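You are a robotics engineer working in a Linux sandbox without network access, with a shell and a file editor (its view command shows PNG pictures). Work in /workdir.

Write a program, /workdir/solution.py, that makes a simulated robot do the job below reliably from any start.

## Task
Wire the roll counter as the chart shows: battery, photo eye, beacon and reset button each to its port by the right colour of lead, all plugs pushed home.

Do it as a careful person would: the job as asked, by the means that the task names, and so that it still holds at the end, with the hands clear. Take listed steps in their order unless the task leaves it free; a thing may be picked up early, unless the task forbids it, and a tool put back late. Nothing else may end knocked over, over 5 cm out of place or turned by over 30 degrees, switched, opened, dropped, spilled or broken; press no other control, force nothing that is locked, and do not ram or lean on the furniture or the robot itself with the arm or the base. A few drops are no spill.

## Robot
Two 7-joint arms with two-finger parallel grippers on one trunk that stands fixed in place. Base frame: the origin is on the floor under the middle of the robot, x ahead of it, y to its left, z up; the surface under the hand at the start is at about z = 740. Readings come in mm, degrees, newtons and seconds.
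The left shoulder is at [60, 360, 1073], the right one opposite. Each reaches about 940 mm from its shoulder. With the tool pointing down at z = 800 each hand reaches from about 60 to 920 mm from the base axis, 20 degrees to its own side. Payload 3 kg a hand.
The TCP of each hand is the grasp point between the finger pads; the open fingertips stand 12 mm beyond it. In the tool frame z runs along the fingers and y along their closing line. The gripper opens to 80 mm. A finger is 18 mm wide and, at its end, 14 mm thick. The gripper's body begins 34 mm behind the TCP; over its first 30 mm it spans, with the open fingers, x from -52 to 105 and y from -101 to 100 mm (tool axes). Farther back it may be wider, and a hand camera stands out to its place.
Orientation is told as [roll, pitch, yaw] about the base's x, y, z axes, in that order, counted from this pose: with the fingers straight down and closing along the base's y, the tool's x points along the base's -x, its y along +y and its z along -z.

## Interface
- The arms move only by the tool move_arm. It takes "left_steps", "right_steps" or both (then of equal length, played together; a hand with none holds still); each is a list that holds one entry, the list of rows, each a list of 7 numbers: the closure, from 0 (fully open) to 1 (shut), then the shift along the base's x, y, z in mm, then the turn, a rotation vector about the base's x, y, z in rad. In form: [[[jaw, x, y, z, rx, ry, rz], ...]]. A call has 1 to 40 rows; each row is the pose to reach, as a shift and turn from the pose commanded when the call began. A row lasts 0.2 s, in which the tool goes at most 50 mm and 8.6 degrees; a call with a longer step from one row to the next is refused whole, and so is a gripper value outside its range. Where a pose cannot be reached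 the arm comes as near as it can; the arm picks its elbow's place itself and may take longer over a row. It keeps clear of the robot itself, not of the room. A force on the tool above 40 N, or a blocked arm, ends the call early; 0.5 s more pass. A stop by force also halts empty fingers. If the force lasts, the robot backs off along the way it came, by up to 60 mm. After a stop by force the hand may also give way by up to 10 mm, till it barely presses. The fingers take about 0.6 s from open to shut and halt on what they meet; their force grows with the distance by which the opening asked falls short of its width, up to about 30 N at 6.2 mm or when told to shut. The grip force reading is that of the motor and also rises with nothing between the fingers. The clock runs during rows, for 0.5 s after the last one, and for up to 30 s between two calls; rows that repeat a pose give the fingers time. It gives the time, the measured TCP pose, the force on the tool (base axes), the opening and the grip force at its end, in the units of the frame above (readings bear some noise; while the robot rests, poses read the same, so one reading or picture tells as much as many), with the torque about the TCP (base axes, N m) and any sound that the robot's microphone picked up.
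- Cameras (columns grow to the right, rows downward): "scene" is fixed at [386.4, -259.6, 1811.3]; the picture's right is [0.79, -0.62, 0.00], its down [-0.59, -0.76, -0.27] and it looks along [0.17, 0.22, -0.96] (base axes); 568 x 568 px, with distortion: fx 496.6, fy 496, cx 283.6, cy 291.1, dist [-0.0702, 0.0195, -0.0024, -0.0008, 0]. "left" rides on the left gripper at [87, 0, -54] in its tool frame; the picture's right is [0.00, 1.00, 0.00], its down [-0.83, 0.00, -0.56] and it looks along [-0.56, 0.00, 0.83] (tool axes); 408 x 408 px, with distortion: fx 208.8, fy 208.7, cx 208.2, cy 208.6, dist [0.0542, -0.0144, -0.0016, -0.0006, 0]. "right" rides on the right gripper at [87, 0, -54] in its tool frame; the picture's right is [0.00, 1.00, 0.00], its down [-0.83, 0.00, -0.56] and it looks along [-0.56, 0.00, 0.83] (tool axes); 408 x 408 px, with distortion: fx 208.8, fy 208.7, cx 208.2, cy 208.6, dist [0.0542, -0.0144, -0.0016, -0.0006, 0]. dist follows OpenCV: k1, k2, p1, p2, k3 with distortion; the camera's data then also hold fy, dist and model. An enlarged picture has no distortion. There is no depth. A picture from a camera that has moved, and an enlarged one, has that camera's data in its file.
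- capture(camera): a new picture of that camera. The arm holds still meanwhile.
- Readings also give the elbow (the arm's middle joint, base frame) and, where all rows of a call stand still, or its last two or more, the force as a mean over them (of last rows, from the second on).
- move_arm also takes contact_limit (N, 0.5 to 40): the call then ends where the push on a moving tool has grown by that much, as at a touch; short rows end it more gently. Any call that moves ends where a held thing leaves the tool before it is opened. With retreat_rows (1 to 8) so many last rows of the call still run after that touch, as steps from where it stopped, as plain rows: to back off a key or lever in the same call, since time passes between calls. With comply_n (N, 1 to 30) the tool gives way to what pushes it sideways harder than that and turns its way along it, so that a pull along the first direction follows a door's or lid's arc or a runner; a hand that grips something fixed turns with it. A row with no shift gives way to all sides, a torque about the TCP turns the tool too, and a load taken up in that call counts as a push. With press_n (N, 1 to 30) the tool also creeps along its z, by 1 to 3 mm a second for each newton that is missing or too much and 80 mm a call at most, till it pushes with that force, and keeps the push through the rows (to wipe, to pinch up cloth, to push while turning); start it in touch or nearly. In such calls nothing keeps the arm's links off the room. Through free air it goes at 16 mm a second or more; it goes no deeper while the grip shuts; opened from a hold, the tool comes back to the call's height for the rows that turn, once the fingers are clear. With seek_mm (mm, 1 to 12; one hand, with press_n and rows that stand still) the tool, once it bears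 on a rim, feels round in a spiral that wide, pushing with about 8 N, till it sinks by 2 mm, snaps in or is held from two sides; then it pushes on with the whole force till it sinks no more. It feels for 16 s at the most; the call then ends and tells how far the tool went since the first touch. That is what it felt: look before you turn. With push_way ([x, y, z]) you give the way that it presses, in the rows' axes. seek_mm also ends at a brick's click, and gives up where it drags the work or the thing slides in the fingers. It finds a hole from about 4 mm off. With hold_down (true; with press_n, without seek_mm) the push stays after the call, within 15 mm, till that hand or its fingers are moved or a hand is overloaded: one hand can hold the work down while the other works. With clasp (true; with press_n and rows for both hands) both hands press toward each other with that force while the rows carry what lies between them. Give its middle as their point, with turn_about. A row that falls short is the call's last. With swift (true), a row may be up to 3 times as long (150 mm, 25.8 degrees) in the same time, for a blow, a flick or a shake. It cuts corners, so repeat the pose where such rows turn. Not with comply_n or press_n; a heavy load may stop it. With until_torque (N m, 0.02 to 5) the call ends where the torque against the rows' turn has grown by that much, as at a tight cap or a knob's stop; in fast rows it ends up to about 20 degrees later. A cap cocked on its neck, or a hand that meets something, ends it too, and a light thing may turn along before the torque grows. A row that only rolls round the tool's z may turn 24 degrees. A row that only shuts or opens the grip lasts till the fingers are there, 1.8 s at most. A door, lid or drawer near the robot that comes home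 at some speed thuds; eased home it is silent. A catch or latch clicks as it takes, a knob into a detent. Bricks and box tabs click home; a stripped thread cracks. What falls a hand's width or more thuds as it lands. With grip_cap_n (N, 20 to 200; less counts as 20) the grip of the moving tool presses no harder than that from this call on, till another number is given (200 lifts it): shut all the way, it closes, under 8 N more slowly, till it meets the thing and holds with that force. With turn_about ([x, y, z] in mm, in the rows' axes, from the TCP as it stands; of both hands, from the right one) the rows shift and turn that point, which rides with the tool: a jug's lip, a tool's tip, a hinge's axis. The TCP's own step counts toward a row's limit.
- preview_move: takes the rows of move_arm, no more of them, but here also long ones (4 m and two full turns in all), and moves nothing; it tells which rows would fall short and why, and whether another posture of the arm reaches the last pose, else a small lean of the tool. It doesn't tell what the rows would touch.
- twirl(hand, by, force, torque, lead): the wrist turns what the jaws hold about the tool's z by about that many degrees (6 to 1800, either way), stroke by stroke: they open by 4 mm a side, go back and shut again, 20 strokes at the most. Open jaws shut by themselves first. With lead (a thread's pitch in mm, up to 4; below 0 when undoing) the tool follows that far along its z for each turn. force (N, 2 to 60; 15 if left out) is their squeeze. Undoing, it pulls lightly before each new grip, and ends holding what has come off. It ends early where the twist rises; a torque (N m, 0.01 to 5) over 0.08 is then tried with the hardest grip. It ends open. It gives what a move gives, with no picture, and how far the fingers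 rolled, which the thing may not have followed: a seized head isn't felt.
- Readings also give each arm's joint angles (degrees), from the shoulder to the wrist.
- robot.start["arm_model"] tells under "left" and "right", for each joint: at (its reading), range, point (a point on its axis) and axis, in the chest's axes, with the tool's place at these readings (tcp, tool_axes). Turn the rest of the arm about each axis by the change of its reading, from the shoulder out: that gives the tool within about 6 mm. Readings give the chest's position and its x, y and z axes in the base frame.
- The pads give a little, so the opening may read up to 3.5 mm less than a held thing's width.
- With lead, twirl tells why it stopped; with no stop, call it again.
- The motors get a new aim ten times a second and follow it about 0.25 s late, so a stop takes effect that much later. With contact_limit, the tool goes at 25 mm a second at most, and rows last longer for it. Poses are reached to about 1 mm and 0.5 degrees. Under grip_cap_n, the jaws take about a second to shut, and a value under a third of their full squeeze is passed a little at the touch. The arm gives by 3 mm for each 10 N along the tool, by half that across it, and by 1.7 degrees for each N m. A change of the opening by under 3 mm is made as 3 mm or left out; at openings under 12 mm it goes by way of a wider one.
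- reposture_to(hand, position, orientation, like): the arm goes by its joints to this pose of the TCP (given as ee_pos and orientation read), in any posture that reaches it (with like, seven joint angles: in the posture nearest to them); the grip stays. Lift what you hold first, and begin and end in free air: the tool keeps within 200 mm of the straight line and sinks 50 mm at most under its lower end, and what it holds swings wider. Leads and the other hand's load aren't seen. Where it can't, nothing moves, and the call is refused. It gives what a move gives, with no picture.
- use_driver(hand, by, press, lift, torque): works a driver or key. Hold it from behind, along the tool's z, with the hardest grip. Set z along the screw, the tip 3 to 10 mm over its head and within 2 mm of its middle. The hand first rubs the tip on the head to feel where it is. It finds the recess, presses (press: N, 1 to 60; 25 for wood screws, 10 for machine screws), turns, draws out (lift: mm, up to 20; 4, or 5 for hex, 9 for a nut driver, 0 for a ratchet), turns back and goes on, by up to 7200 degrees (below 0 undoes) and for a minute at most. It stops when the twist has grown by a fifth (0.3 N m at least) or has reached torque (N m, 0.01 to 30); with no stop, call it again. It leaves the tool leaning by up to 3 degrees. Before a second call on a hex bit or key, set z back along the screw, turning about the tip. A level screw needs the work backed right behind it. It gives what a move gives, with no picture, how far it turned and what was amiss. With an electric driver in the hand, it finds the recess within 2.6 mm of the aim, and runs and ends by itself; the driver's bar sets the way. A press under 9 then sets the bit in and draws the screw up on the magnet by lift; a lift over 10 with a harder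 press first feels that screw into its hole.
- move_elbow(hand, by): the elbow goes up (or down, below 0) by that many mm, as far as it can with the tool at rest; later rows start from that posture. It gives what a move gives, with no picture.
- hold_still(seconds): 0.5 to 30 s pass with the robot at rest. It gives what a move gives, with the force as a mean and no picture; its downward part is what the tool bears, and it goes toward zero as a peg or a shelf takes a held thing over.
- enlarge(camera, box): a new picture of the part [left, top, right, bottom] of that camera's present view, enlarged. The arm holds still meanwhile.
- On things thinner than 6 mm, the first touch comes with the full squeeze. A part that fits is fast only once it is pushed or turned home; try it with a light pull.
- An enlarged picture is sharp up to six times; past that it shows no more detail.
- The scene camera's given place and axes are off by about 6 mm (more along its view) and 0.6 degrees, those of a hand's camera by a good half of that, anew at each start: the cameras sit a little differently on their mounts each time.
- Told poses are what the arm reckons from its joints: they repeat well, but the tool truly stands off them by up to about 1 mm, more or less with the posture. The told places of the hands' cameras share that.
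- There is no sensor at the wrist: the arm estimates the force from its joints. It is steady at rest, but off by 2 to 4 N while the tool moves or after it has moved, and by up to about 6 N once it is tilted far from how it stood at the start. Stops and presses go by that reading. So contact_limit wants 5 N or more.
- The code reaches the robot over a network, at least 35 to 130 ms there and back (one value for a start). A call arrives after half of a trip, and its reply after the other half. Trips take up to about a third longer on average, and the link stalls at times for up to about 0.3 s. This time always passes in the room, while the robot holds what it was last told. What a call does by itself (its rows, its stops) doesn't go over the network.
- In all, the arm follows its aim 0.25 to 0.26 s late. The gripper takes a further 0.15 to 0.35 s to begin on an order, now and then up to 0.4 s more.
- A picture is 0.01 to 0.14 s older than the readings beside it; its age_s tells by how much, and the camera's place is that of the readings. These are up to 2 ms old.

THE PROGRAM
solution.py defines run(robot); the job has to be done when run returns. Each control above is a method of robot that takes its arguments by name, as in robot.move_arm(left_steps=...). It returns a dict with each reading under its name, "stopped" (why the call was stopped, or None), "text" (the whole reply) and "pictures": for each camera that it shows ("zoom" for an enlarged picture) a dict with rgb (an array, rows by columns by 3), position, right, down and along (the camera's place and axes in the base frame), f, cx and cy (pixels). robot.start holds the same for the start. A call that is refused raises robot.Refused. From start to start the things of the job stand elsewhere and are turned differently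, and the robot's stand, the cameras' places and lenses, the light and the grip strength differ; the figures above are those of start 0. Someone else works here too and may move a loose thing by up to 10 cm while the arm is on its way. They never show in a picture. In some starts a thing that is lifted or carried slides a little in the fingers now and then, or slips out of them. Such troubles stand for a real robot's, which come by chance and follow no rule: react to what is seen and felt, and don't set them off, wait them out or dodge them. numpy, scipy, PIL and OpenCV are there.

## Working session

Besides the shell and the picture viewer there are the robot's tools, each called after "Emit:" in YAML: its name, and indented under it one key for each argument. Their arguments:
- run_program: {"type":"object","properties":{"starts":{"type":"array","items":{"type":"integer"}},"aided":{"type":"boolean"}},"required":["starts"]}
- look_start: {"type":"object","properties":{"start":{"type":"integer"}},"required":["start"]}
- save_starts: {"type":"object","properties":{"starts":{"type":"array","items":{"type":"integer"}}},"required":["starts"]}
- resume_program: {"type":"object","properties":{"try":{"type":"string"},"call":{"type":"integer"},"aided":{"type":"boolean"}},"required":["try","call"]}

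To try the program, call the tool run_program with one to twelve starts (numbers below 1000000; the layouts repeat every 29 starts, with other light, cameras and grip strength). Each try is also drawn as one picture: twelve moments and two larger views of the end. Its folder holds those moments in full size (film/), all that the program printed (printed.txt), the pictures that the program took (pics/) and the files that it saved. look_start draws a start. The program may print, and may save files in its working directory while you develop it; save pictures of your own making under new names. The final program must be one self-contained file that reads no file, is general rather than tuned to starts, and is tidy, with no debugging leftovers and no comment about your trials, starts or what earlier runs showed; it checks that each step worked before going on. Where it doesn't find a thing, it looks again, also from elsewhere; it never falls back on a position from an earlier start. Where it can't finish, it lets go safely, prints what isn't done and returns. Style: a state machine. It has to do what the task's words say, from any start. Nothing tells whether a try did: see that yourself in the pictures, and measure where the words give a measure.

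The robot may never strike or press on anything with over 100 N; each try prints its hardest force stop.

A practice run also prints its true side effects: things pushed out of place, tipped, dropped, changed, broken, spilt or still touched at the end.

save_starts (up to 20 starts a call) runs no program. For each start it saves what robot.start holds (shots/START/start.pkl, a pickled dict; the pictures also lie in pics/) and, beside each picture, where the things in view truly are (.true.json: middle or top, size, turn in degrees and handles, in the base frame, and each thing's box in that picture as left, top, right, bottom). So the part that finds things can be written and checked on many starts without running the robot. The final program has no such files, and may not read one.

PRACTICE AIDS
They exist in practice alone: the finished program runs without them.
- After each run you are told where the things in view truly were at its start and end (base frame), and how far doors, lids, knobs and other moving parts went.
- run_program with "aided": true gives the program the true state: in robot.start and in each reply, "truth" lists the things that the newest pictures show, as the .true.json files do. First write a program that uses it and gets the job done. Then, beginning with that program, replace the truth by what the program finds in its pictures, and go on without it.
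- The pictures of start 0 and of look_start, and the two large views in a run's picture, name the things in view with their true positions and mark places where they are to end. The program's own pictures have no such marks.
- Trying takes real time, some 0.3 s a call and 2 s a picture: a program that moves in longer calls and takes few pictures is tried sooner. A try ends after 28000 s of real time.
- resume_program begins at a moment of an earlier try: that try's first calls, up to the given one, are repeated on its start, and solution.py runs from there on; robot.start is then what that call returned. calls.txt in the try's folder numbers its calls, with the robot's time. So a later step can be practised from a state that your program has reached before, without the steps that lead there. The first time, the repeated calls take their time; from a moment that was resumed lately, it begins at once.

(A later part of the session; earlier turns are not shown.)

View /workdir/view/m0.png

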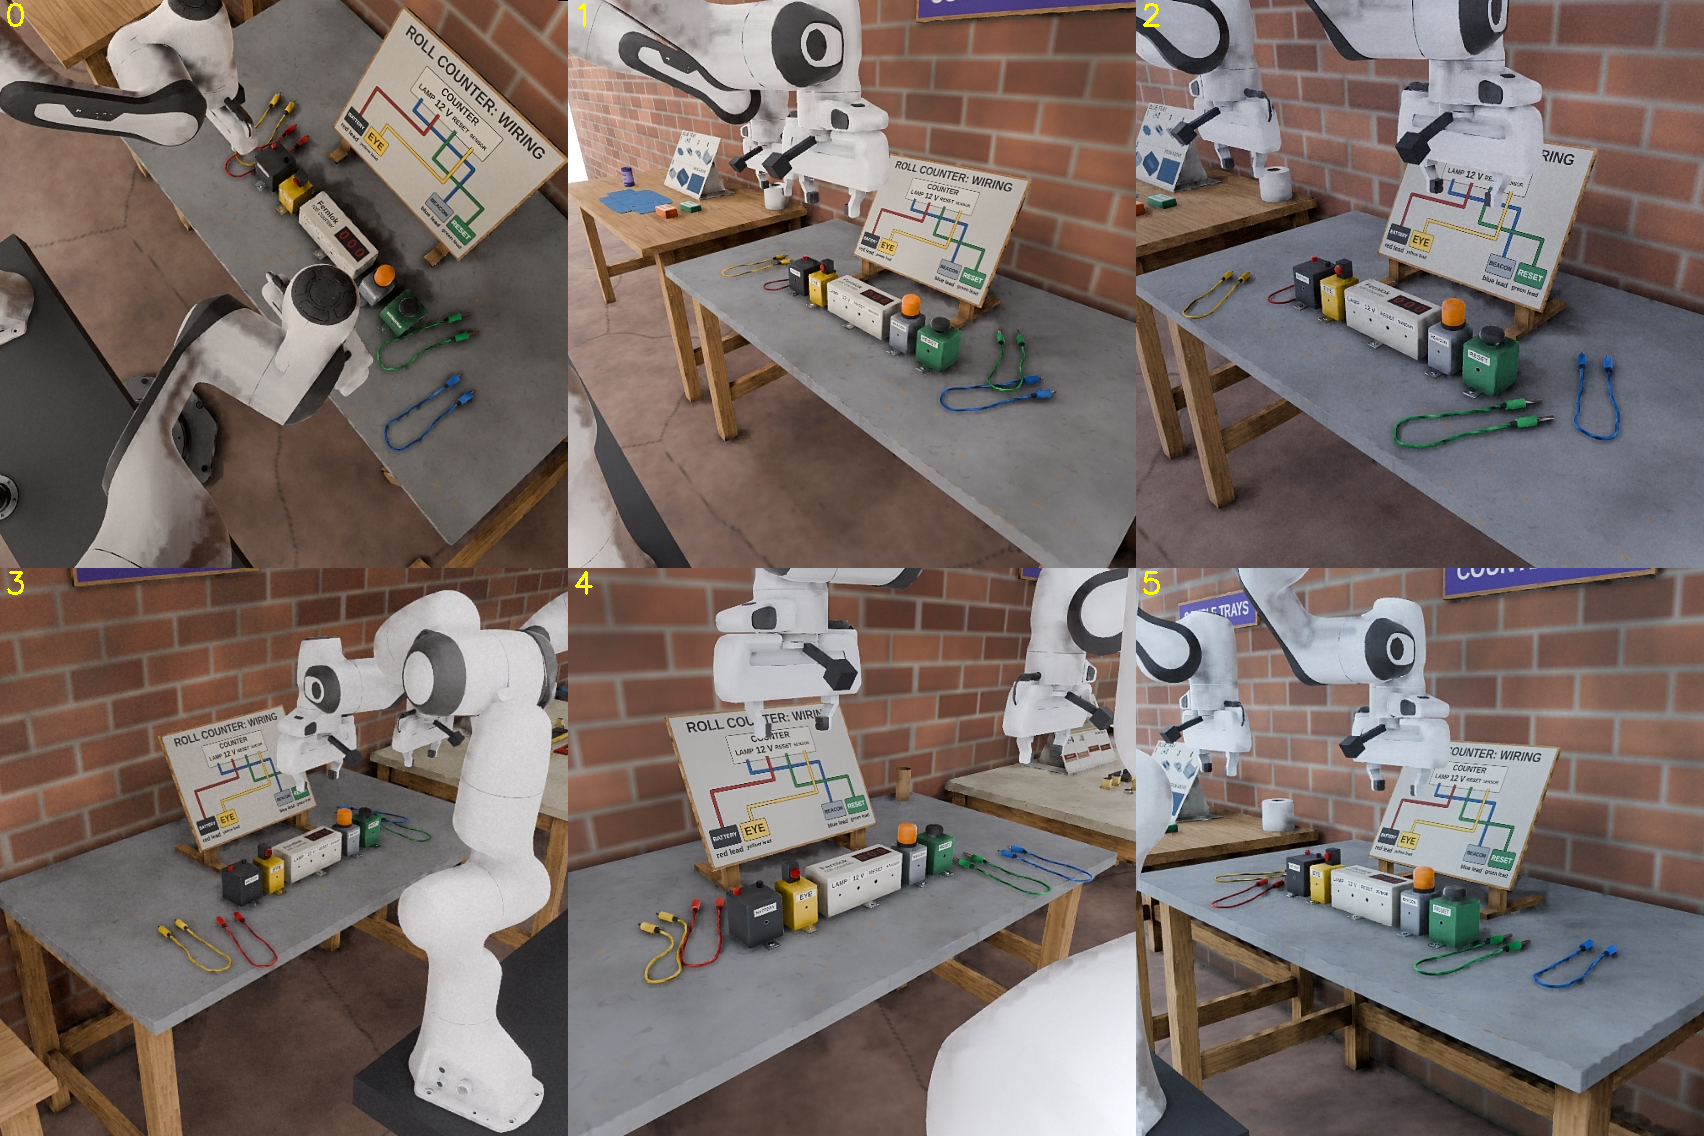

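View /workdir/view/m6.png

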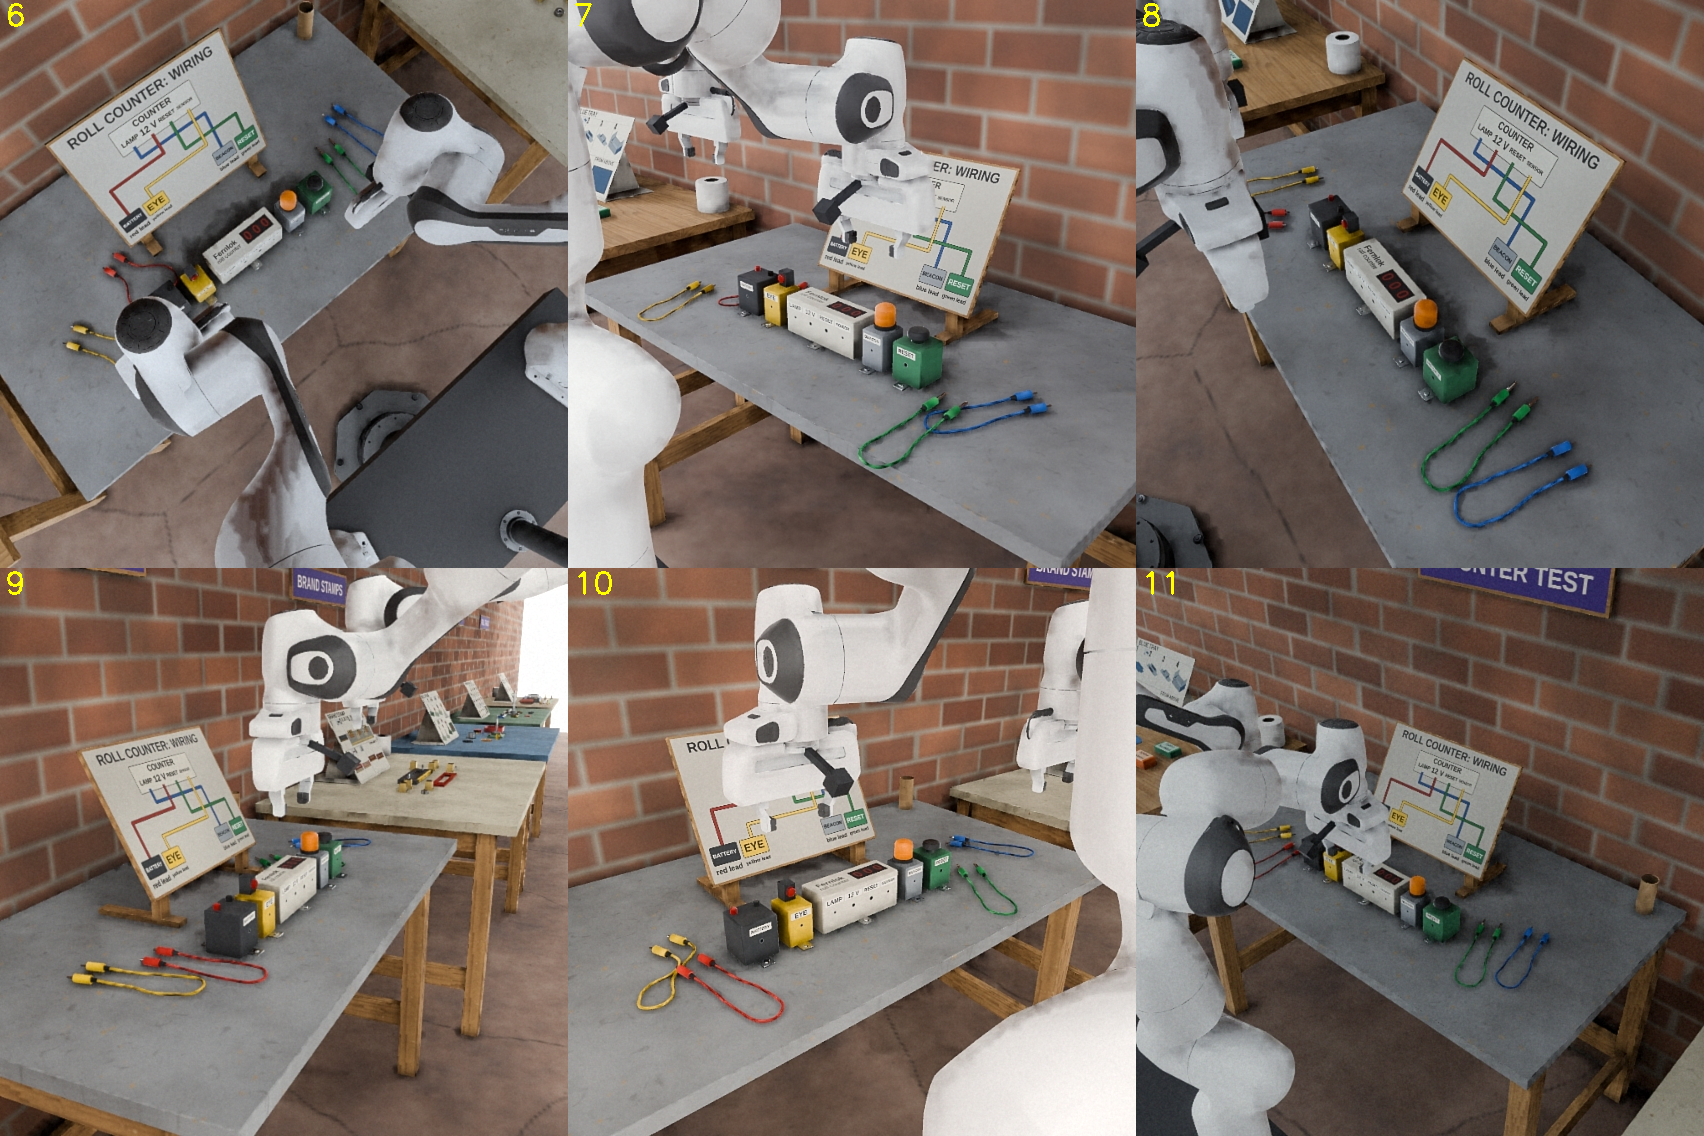

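View /workdir/view/m12.png

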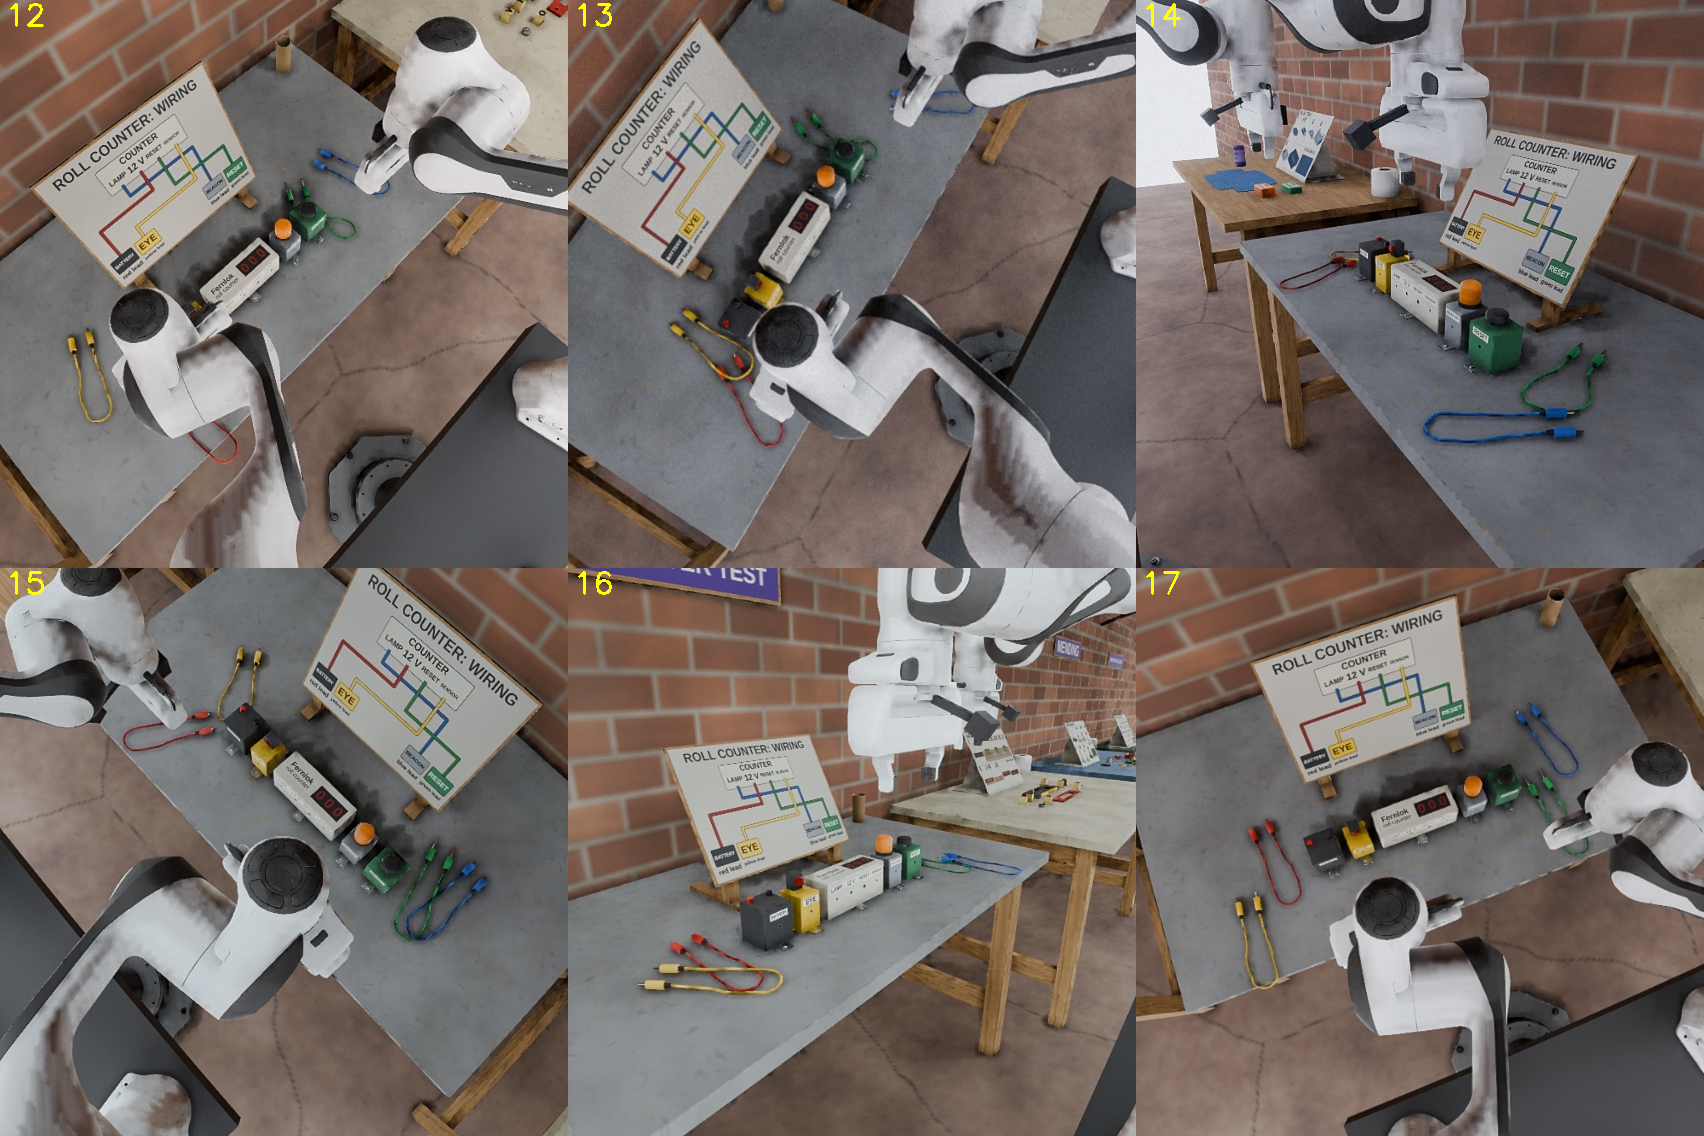

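View /workdir/view/m18.png

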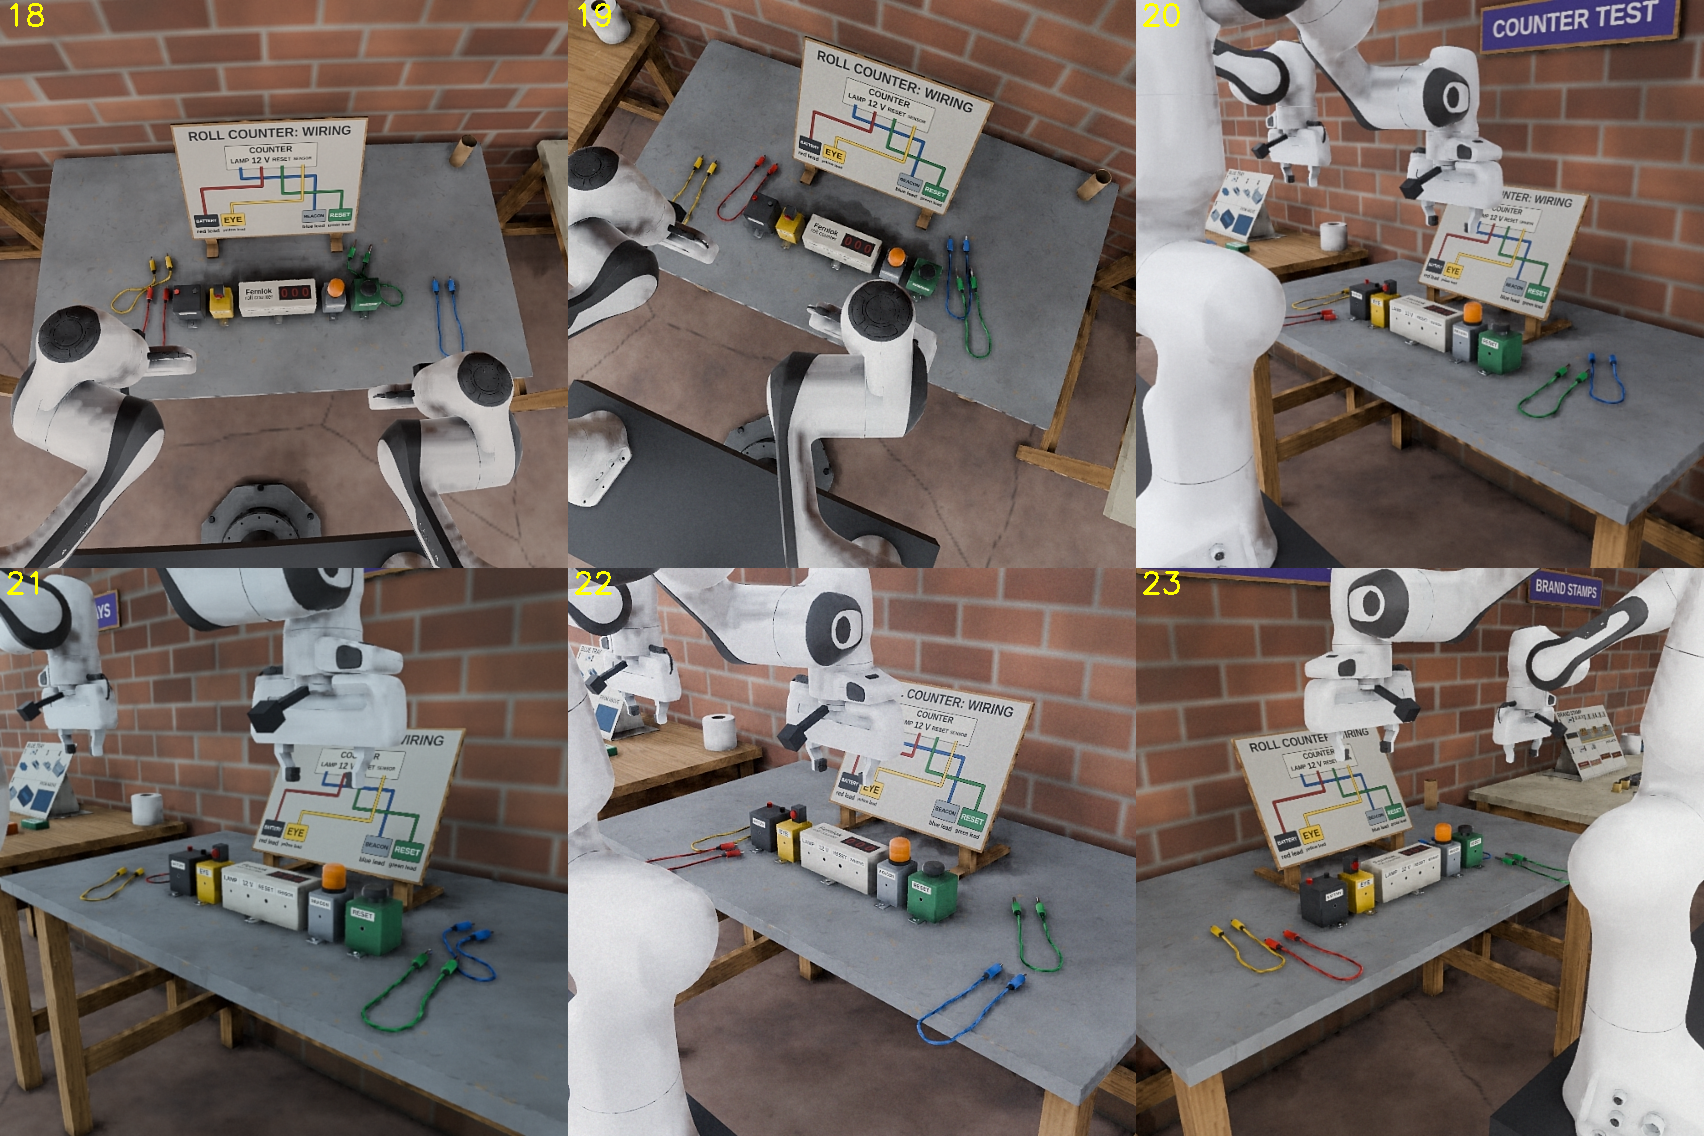

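View /workdir/view/m24.png

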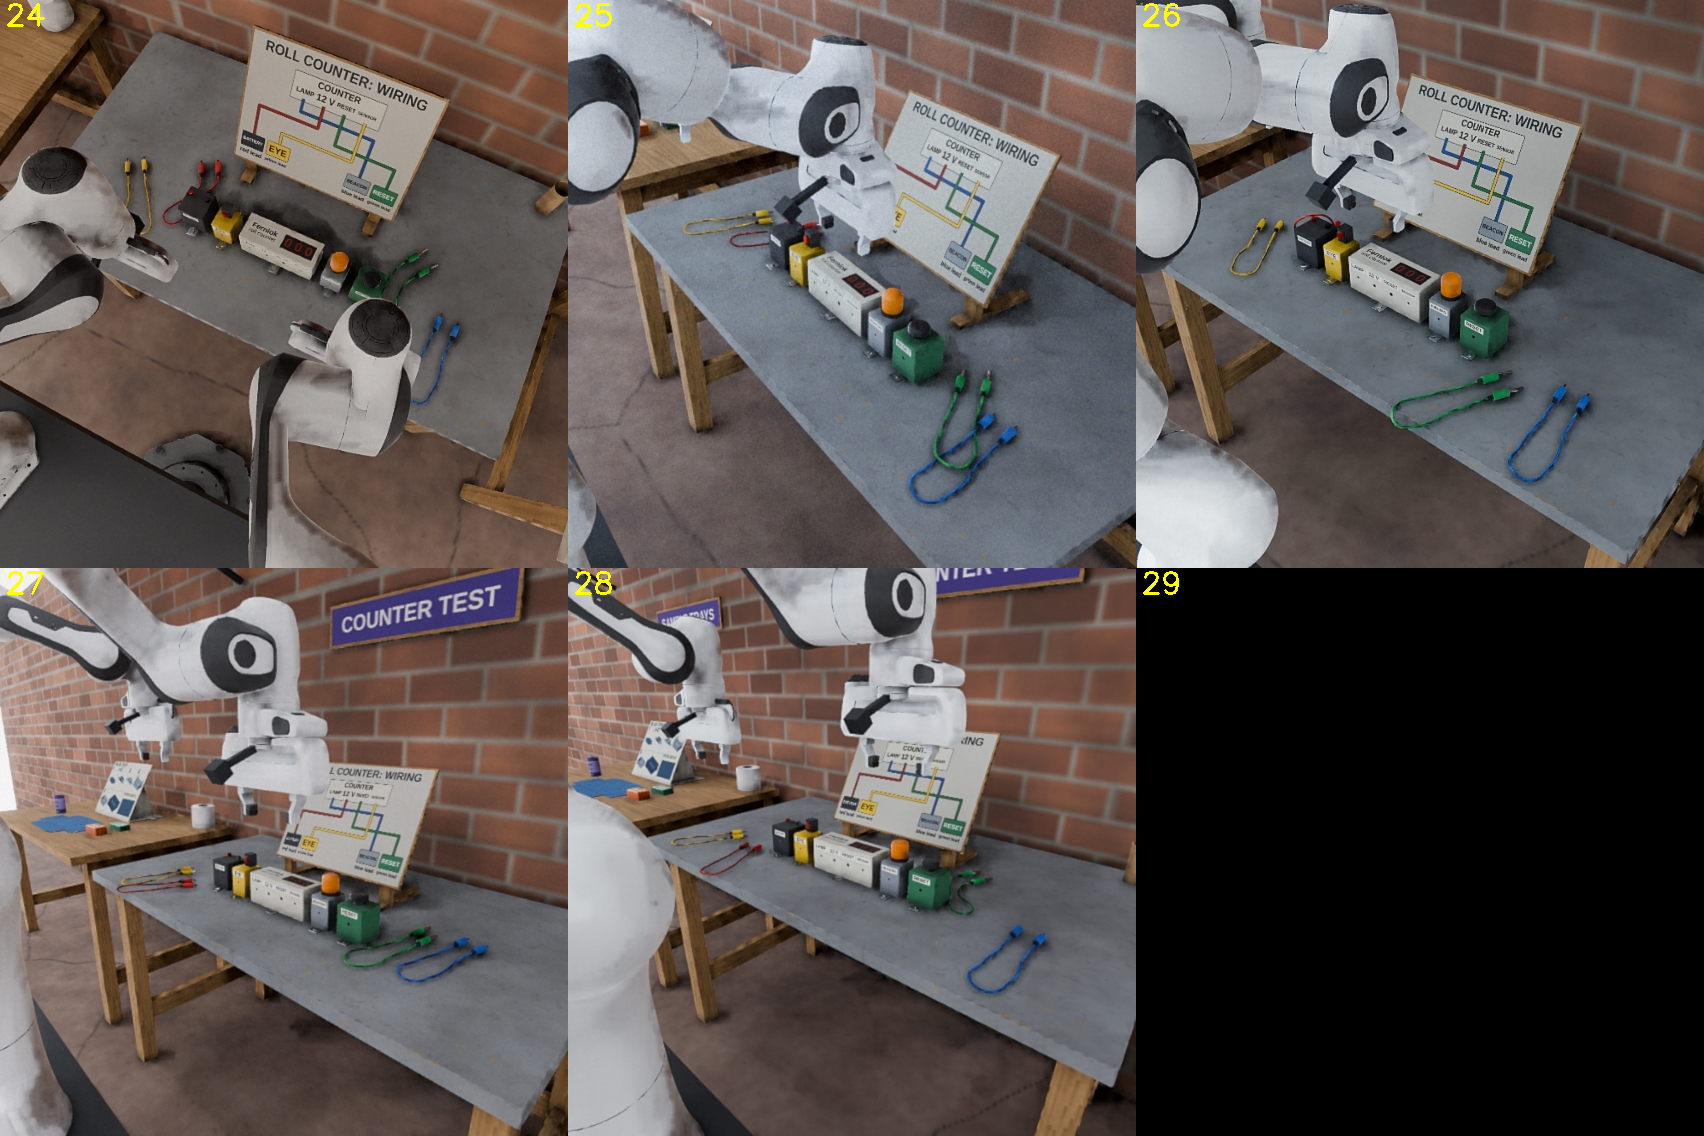

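```bash
cd /workdir && python3 -c "
import json,glob
for s in range(29):
    T={}
    for c in ['scene','left','right']:
        for t in json.load(open(f'shots/{s}/pics/000_{c}.true.json'))['things']:
            T[(t['name'],tuple(t['centre']))]=t
    out=[]
    for k,t in sorted(T.items()):
        if 'plug' in k[0]: out.append(f\"{k[0][0]}({t['centre'][0]:.0f},{t['centre'][1]:.0f},{t['centre'][2]:.0f};{t.get('yaw')+90:.0f}{'' if t.get('tilt')==90 else '/'+str(t.get('tilt'))})\")
        elif 'lead' not in k[0]: out.append(str(t))
    print(s,' '.join(out))
"
```

```text
0 b(736,-448,747;-4) b(739,-404,747;-4) g(828,-349,747;-22) g(845,-308,747;-22) r(848,299,747;5) r(852,255,747;5) y(876,392,747;21) y(891,351,747;21)
1 b(798,-537,747;-32) b(821,-500,747;-32) g(916,-375,747;37) g(942,-410,747;37) r(845,192,747;10) r(853,148,747;10) y(804,308,747;-13) y(814,351,747;-13)
2 b(893,-213,747;28) b(914,-252,747;28) g(696,-237,747;-35) g(721,-201,747;-35) r(857,434,747;15) r(868,392,747;15) y(673,572,747;31) y(696,535,747;31)
3 b(905,-324,747;33) b(929,-361,747;33) g(822,-380,747;1) g(822,-336,747;1) r(674,298,747;-16) r(686,340,747;-16) y(742,412,747;-5) y(746,455,747;-5)
4 b(674,-508,747;1) b(674,-464,747;1) g(708,-385,747;-1) g(709,-341,747;-1) r(873,177,747;-31) r(896,214,747;-31) y(873,314,747;24) y(890,274,747;24)
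5 b(879,-415,747;8) b(886,-458,747;8) g(789,-331,747;-4) g(793,-287,747;-4) r(699,344,747;25) r(717,304,747;25) y(809,357,747;-27) y(829,396,747;-27)
6 b(891,-367,747;12) b(900,-410,747;12) g(814,-325,747;-1) g(815,-281,747;-1) r(917,342,747;21) r(932,302,747;21) y(823,521,747;33) y(846,484,747;33)
7 b(794,-446,747;-27) b(814,-406,747;-27) g(690,-305,747;2) g(691,-350,748;3/89) r(871,283,747;16) r(883,241,747;16) y(708,431,747;15) y(720,389,747;15)
8 b(814,-569,747;-8) b(821,-525,747;-8) g(806,-396,747;14) g(817,-438,747;13) r(653,220,747;-31) r(675,257,747;-31) y(794,333,747;-12) y(803,376,747;-12)
9 b(877,-403,747;33) b(900,-440,747;33) g(886,-278,747;-30) g(908,-240,747;-30) r(835,338,747;4) r(838,294,747;4) y(904,435,747;11) y(912,392,747;11)
10 b(845,-433,747;29) b(866,-471,747;29) g(702,-353,747;-30) g(724,-315,747;-30) r(752,349,747;13) r(762,307,747;13) y(840,359,747;24) y(857,319,747;24)
11 b(927,-343,747;12) b(936,-386,747;12) g(864,-243,747;21) g(879,-284,747;21) r(779,399,747;1) r(780,355,747;1) y(815,449,747;-34) y(839,486,747;-34)
12 b(848,-432,747;17) b(861,-474,747;17) g(822,-350,747;-29) g(843,-311,747;-29) r(655,286,747;8) r(661,243,747;8) y(901,300,747;-24) y(919,340,747;-24)
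13 b(710,-383,747;31) b(732,-421,747;31) g(885,-253,747;-26) g(904,-213,747;-26) r(711,356,747;-26) r(730,396,747;-26) y(868,322,747;-7) y(873,365,747;-7)
14 b(707,-532,747;-29) b(728,-494,747;-29) g(885,-380,747;23) g(902,-421,747;23) r(693,254,747;22) r(710,213,747;22) y(850,184,747;-25) y(868,224,747;-25)
15 b(882,-491,747;-1) b(889,-449,747;-3) g(860,-365,747;20) g(873,-407,747;19/88) r(682,203,747;-29) r(703,242,747;-29) y(884,305,747;36) y(910,270,747;36)
16 b(703,-325,747;7) b(709,-369,747;7) g(805,-229,747;25) g(824,-269,747;25) r(833,366,747;0) r(834,410,747;1) y(759,499,747;39) y(785,458,747;38/88)
17 b(907,-260,747;11) b(916,-303,747;11) g(722,-202,747;6) g(727,-245,747;6) r(855,479,747;6) r(859,435,747;6) y(693,519,747;-5) y(697,562,747;-5)
18 b(767,-570,747;-1) b(768,-526,747;-1) g(866,-352,747;-23) g(883,-312,747;-23) r(781,194,747;-6) r(785,237,747;-6) y(866,233,747;11) y(874,190,747;11)
19 b(866,-258,747;20) b(880,-300,747;20) g(782,-314,747;34/89) g(799,-347,747;31) r(883,271,747;-13) r(893,314,747;-13) y(824,430,747;-1) y(825,474,747;-1)
20 b(914,-341,747;34) b(938,-377,747;34) g(813,-335,747;11) g(821,-378,747;11) r(648,261,747;-23) r(665,301,747;-23) y(825,379,747;-2) y(827,423,747;-2)
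21 b(883,-346,747;-23) b(900,-305,747;-23) g(737,-315,747;7) g(742,-359,747;7/91) r(902,284,747;-13) r(911,326,747;-13) y(714,449,747;32) y(737,411,747;32)
22 b(650,-465,747;0) b(650,-421,747;0) g(855,-333,747;38) g(883,-368,747;38) r(644,239,747;-20) r(660,280,747;-20) y(798,286,747;-7) y(803,330,747;-7)
23 b(910,-254,747;-11) b(918,-211,747;-11) g(664,-289,747;-2) g(666,-245,747;-2) r(716,419,747;5) r(720,376,747;5) y(837,421,747;-5) y(841,465,747;-5)
24 b(744,-456,747;-2) b(745,-412,747;-2) g(856,-340,747;-35) g(881,-304,747;-35) r(865,292,747;28) r(886,254,747;28) y(786,471,747;34) y(810,434,747;34)
25 b(747,-351,747;11) b(755,-394,747;11) g(781,-249,747;37) g(812,-283,747;36) r(844,336,747;-20) r(859,377,747;-20) y(780,456,747;-19) y(795,498,747;-19)
26 b(715,-460,747;7) b(720,-503,747;7) g(657,-386,747;-29) g(678,-347,747;-29) r(829,266,747;33) r(853,229,747;33) y(748,375,747;30) y(770,337,747;30)
27 b(855,-543,747;-12) b(861,-501,747;-10) g(819,-445,747;-10) g(848,-414,747;-10) r(648,194,747;-35) r(667,231,747;-31) y(712,299,747;-15) y(725,332,747;-13)
28 b(737,-520,747;-2) b(739,-476,747;-2) g(905,-324,747;-26) g(924,-284,747;-26) r(673,295,747;19) r(687,253,747;19) y(711,372,747;-31) y(733,410,747;-31)
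```

```bash
mkdir -p /workdir/dev && cd /workdir && cat > dev/base.py <<'EOF'
import numpy as np, cv2, pickle
from scipy.spatial.transform import Rotation as Rot
R0 = np.diag([-1.0, 1.0, -1.0])
def rot(rpy): return Rot.from_euler('xyz', rpy, degrees=True).as_matrix() @ R0
class A:
    def __init__(s, robot):
        s.r = robot; s.last = robot.start
        s.cmd = {h: s.pose(h) for h in ('left','right')}
        s.jaw = {'left':0.0,'right':0.0}
        s.n=0
    def pose(s,h): return np.array(s.last[h+'_ee_pos'],float), rot(s.last[h+'_orientation'])
    def go(s,h,p,R=None,jaw=None,step=40,hold=0,**kw):
        p0,Rr=s.cmd[h]
        if R is None: R=Rr
        p=np.array(p,float)
        if jaw is not None: s.jaw[h]=jaw
        rv=Rot.from_matrix(R@Rr.T).as_rotvec()
        n=int(max(1,np.ceil(np.linalg.norm(p-p0)/step),np.ceil(np.linalg.norm(rv)/0.13)))
        rows=[[s.jaw[h],*((p-p0)*k/n),*(rv*k/n)] for k in range(1,n+1)]
        rows+= [rows[-1]]*hold
        s.last=s.r.move_arm(**{h+'_steps':[[[float(x) for x in r] for r in rows]]},**kw)
        s.cmd[h]=(p,R) if not s.last['stopped'] else s.pose(h)
        L=s.last
        print(h,'go',np.round(p,1),'->',L[h+'_ee_pos'],L[h+'_orientation'],'F',L[h+'_contact_force'],'w',L[h+'_width'],'t',L['time'],L['stopped'],list(L.get('pictures',{})))
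        return L
    def cap(s,c):
        r=s.r.capture(camera=c); return r['pictures'][c]
    def zoom(s,c,box):
        r=s.r.enlarge(camera=c,box=[int(b) for b in box]); return r['pictures']['zoom']
EOF
cat dev/base.py > solution.py; cat >> solution.py <<'EOF'
def run(robot):
    a=A(robot)
    L=a.go('right',[620,-60,900]); print(L['text'])
    r=robot.capture(camera='right'); print(r['text'], r.keys())
    a.go('right',[660,-20,830],rot([0,-25,0]))
    a.cap('right')
    r=robot.enlarge(camera='right',box=[104,104,304,304]); print(r['text'], {k:(v if k!='rgb' else v.shape) for k,v in r['pictures']['zoom'].items()})
    a.go('right',[660,-120,830],rot([0,-25,0]))
    a.cap('right')
    a.zoom('right',[104,104,304,304])
    a.go('right',[660,-120,900],rot([0,0,0]))
    a.go('right',[740,-426,900],rot([0,0,0]))
    a.go('right',[740,-426,800],rot([0,0,0]))
    a.cap('right')
    a.zoom('right',[104,104,304,304])
    a.go('right',[740,-426,900],rot([0,0,0]))
    a.go('right',[840,-340,900],rot([0,0,-22]))
    a.go('right',[840,-340,810],rot([0,0,-22]))
    a.cap('right')
    a.zoom('right',[104,104,304,304])
    a.go('left',[660,150,830],rot([0,-25,0]))
    a.cap('left')
    a.zoom('left',[104,104,304,304])
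    a.go('left',[660,150,900],rot([0,0,0]))
    a.go('left',[860,330,900],rot([0,0,0]))
    a.go('left',[860,330,840],rot([0,0,0]))
    a.cap('left')
    a.zoom('left',[104,104,304,304])
EOF
```

```text
(no output)
```

Emit:
run_program:
  starts: [0]
  aided: true

```text
start 0: the program ran to its end; ended at 21 s after 26 calls; force stops 0; side effects: none; picture: runs/004_start0/film.png
truly, at the start (base frame, mm): blue lead middle [622.0, -419.0, 743.0]; blue plug middle [739.0, -404.0, 747.0], turned -94.0 degrees; blue plug middle [736.0, -448.0, 747.0], turned -94.0 degrees; red lead middle [738.0, 289.0, 744.0]; red plug middle [848.0, 299.0, 747.0], turned -85.0 degrees; red plug middle [852.0, 255.0, 747.0], turned -85.0 degrees; green lead middle [719.0, -290.0, 743.0]; green plug middle [845.0, -308.0, 747.0], turned -112.0 degrees; green plug middle [828.0, -349.0, 747.0], turned -112.0 degrees; yellow lead middle [775.0, 331.0, 743.0]; yellow plug middle [876.0, 392.0, 747.0], turned -69.0 degrees; yellow plug middle [891.0, 351.0, 747.0], turned -69.0 degrees
truly, at the end (base frame, mm): blue plug middle [739.0, -404.0, 747.0], turned -94.0 degrees; blue plug middle [736.0, -448.0, 747.0], turned -94.0 degrees; red lead middle [738.0, 289.0, 744.0]; red plug middle [848.0, 299.0, 747.0], turned -85.0 degrees; red plug middle [852.0, 255.0, 747.0], turned -85.0 degrees; green lead middle [719.0, -290.0, 743.0]; green plug middle [845.0, -308.0, 747.0], turned -112.0 degrees; green plug middle [828.0, -349.0, 747.0], turned -112.0 degrees; yellow lead middle [775.0, 331.0, 743.0]; yellow plug middle [876.0, 392.0, 747.0], turned -69.0 degrees; yellow plug middle [891.0, 351.0, 747.0], turned -69.0 degrees
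1, 0.2, 0.0] F [-0.1, 2.5, -0.1] w 80.2 t 1.8 None []
time: 1.8
left_ee_pos: [630.7, 240.6, 1028.6]
left_orientation: [0.0, -0.1, 0.0]
left_contact_force: [0.3, -0.1, 1.6]
left_torque: [0.04, -0.02, -0.13]
left_width: 80.2
left_grip_force: 0.1
left_joint angles: [6.6, 8.3, 5.4, 114.4, -0.9, 57.1, 12.5]
left_elbow: [185.1, 338.1, 1374.2]
right_ee_pos: [619.4, -60.2, 899.7]
right_orientation: [-0.1, 0.2, 0.0]
right_contact_force: [-0.1, 2.5, -0.1]
right_torque: [-0.32, -0.02, 0.1]
right_width: 80.2
right_grip_force: 0.0
right_joint angles: [21.3, 27.1, 7.4, 107.7, -4.7, 45.8, 31.3]
right_elbow: [257.9, -271.0, 1317.0]
right joints allow a turn about the tool's z of: [120.0, -270.0]
chest position: [-0.2, 0.2, 1073.0]
chest axes: [[1.0, 0.0001, 0.0003], [-0.0001, 1.0, 0.0], [-0.0003, 0.0, 1.0]]
taken dict_keys(['stopped', 'text', 'taken', 'truth', 'pictures'])
right go [660. -20. 830.] -> [659.5, -19.9, 829.9] [0.2, -24.8, 0.1] F [-0.2, 2.2, 1.0] w 80.2 t 3.3 None []
2.06 times; it has an f, cx and cy of its own {'position': array([558.4, -20.5, 842.4]), 'right': array([-0.0012,  1.    ,  0.0031]), 'down': array([ 0.5129, -0.002 ,  0.8585]), 'along': array([ 0.8585,  0.0026, -0.5129]), 'f': 430.7, 'cx': 212.0, 'cy': 212.6, 'age_s': 0.032, 'rgb': (408, 408, 3)}
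right go [ 660. -120.  830.] -> [659.6, -120.0, 830.5] [0.3, -24.9, 0.1] F [1.0, 4.9, 0.5] w 80.2 t 4.6 None []
right go [ 660. -120.  900.] -> [659.4, -120.3, 899.6] [0.2, 0.1, 0.0] F [0.1, 0.7, 0.6] w 80.2 t 6.1 None []
right go [ 740. -426.  900.] -> [740.5, -426.0, 899.9] [0.3, 0.1, -0.1] F [1.0, 2.2, 2.7] w 80.2 t 8.3 None []
right go [ 740. -426.  800.] -> [740.6, -425.8, 800.2] [0.1, 0.1, -0.2] F [-0.7, -0.9, 1.9] w 80.2 t 9.4 None []
right go [ 740. -426.  900.] -> [739.8, -426.4, 899.1] [0.2, 0.1, -0.2] F [0.8, 1.0, 0.6] w 80.2 t 10.7 None []
right go [ 840. -340.  900.] -> [840.1, -340.1, 900.6] [-0.1, 0.0, -22.2] F [1.9, 0.3, 0.5] w 80.2 t 12.9 None []
right go [ 840. -340.  810.] -> [839.7, -340.4, 810.6] [-0.2, 0.1, -22.2] F [-0.1, 2.1, 2.4] w 80.2 t 14.2 None []
left go [660. 150. 830.] -> [660.0, 149.9, 830.5] [-0.2, -24.9, 0.2] F [-0.1, 1.3, 1.3] w 80.2 t 16.1 None []
left go [660. 150. 900.] -> [659.9, 150.2, 900.3] [-0.1, 0.2, -0.1] F [0.1, -1.2, 1.9] w 80.2 t 17.8 None []
left go [860. 330. 900.] -> [859.3, 330.4, 900.9] [-0.2, 0.2, -0.1] F [-1.2, 1.1, 2.9] w 80.2 t 19.9 None []
left go [860. 330. 840.] -> [859.7, 330.2, 841.2] [0.0, 0.1, 0.0] F [-0.9, 1.4, 4.8] w 80.2 t 20.8 None []
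```

```bash
cd /workdir && ls runs/004_start0 runs/004_start0/pics && cat runs/004_start0/calls.txt | head -30 && cat > dev/mont.py <<'EOF'
import sys, cv2, numpy as np, glob
out=sys.argv[1]; cols=int(sys.argv[2]); size=int(sys.argv[3]); files=sys.argv[4:]
ims=[]
for f in files:
    im=cv2.imread(f)
    if ('scene' not in f) and ('film' not in f) and ('noflip' not in out): im=im[::-1,::-1].copy()
    im=cv2.resize(im,(size,size),interpolation=cv2.INTER_CUBIC)
    cv2.putText(im,f.split('/')[-1][:-4],(4,16),0,0.5,(0,255,255),1)
    ims.append(im)
while len(ims)%cols: ims.append(np.zeros_like(ims[0]))
cv2.imwrite(out,np.vstack([np.hstack(ims[i:i+cols]) for i in range(0,len(ims),cols)]))
EOF
python3 dev/mont.py view/a.png 4 480 $(ls runs/004_start0/pics/*.png | grep -v 000_)
```

```text
runs/004_start0:
calls.txt
film
film.png
pics
printed.txt
solution.py

runs/004_start0/pics:
000_left.json
000_left.png
000_right.json
000_right.png
000_scene.json
000_scene.png
002_right.json
002_right.png
004_right.json
004_right.png
005_zoom.json
005_zoom.png
007_right.json
007_right.png
008_zoom.json
008_zoom.png
013_right.json
013_right.png
014_zoom.json
014_zoom.png
019_right.json
019_right.png
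020_zoom.json
020_zoom.png
022_left.json
022_left.png
023_zoom.json
023_zoom.png
028_left.json
028_left.png
029_zoom.json
029_zoom.png
1 1.8 s move_arm
2 1.8 s capture
3 3.3 s move_arm
4 3.4 s capture
5 3.5 s enlarge
6 4.6 s move_arm
7 4.7 s capture
8 4.7 s enlarge
9 6.1 s move_arm
10 8.3 s move_arm
11 9.4 s move_arm
12 9.5 s capture
13 9.5 s enlarge
14 10.7 s move_arm
15 12.9 s move_arm
16 14.2 s move_arm
17 14.3 s capture
18 14.3 s enlarge
19 16.1 s move_arm
20 16.2 s capture
21 16.2 s enlarge
22 17.8 s move_arm
23 19.9 s move_arm
24 20.8 s move_arm
25 20.9 s capture
26 20.9 s enlarge
```

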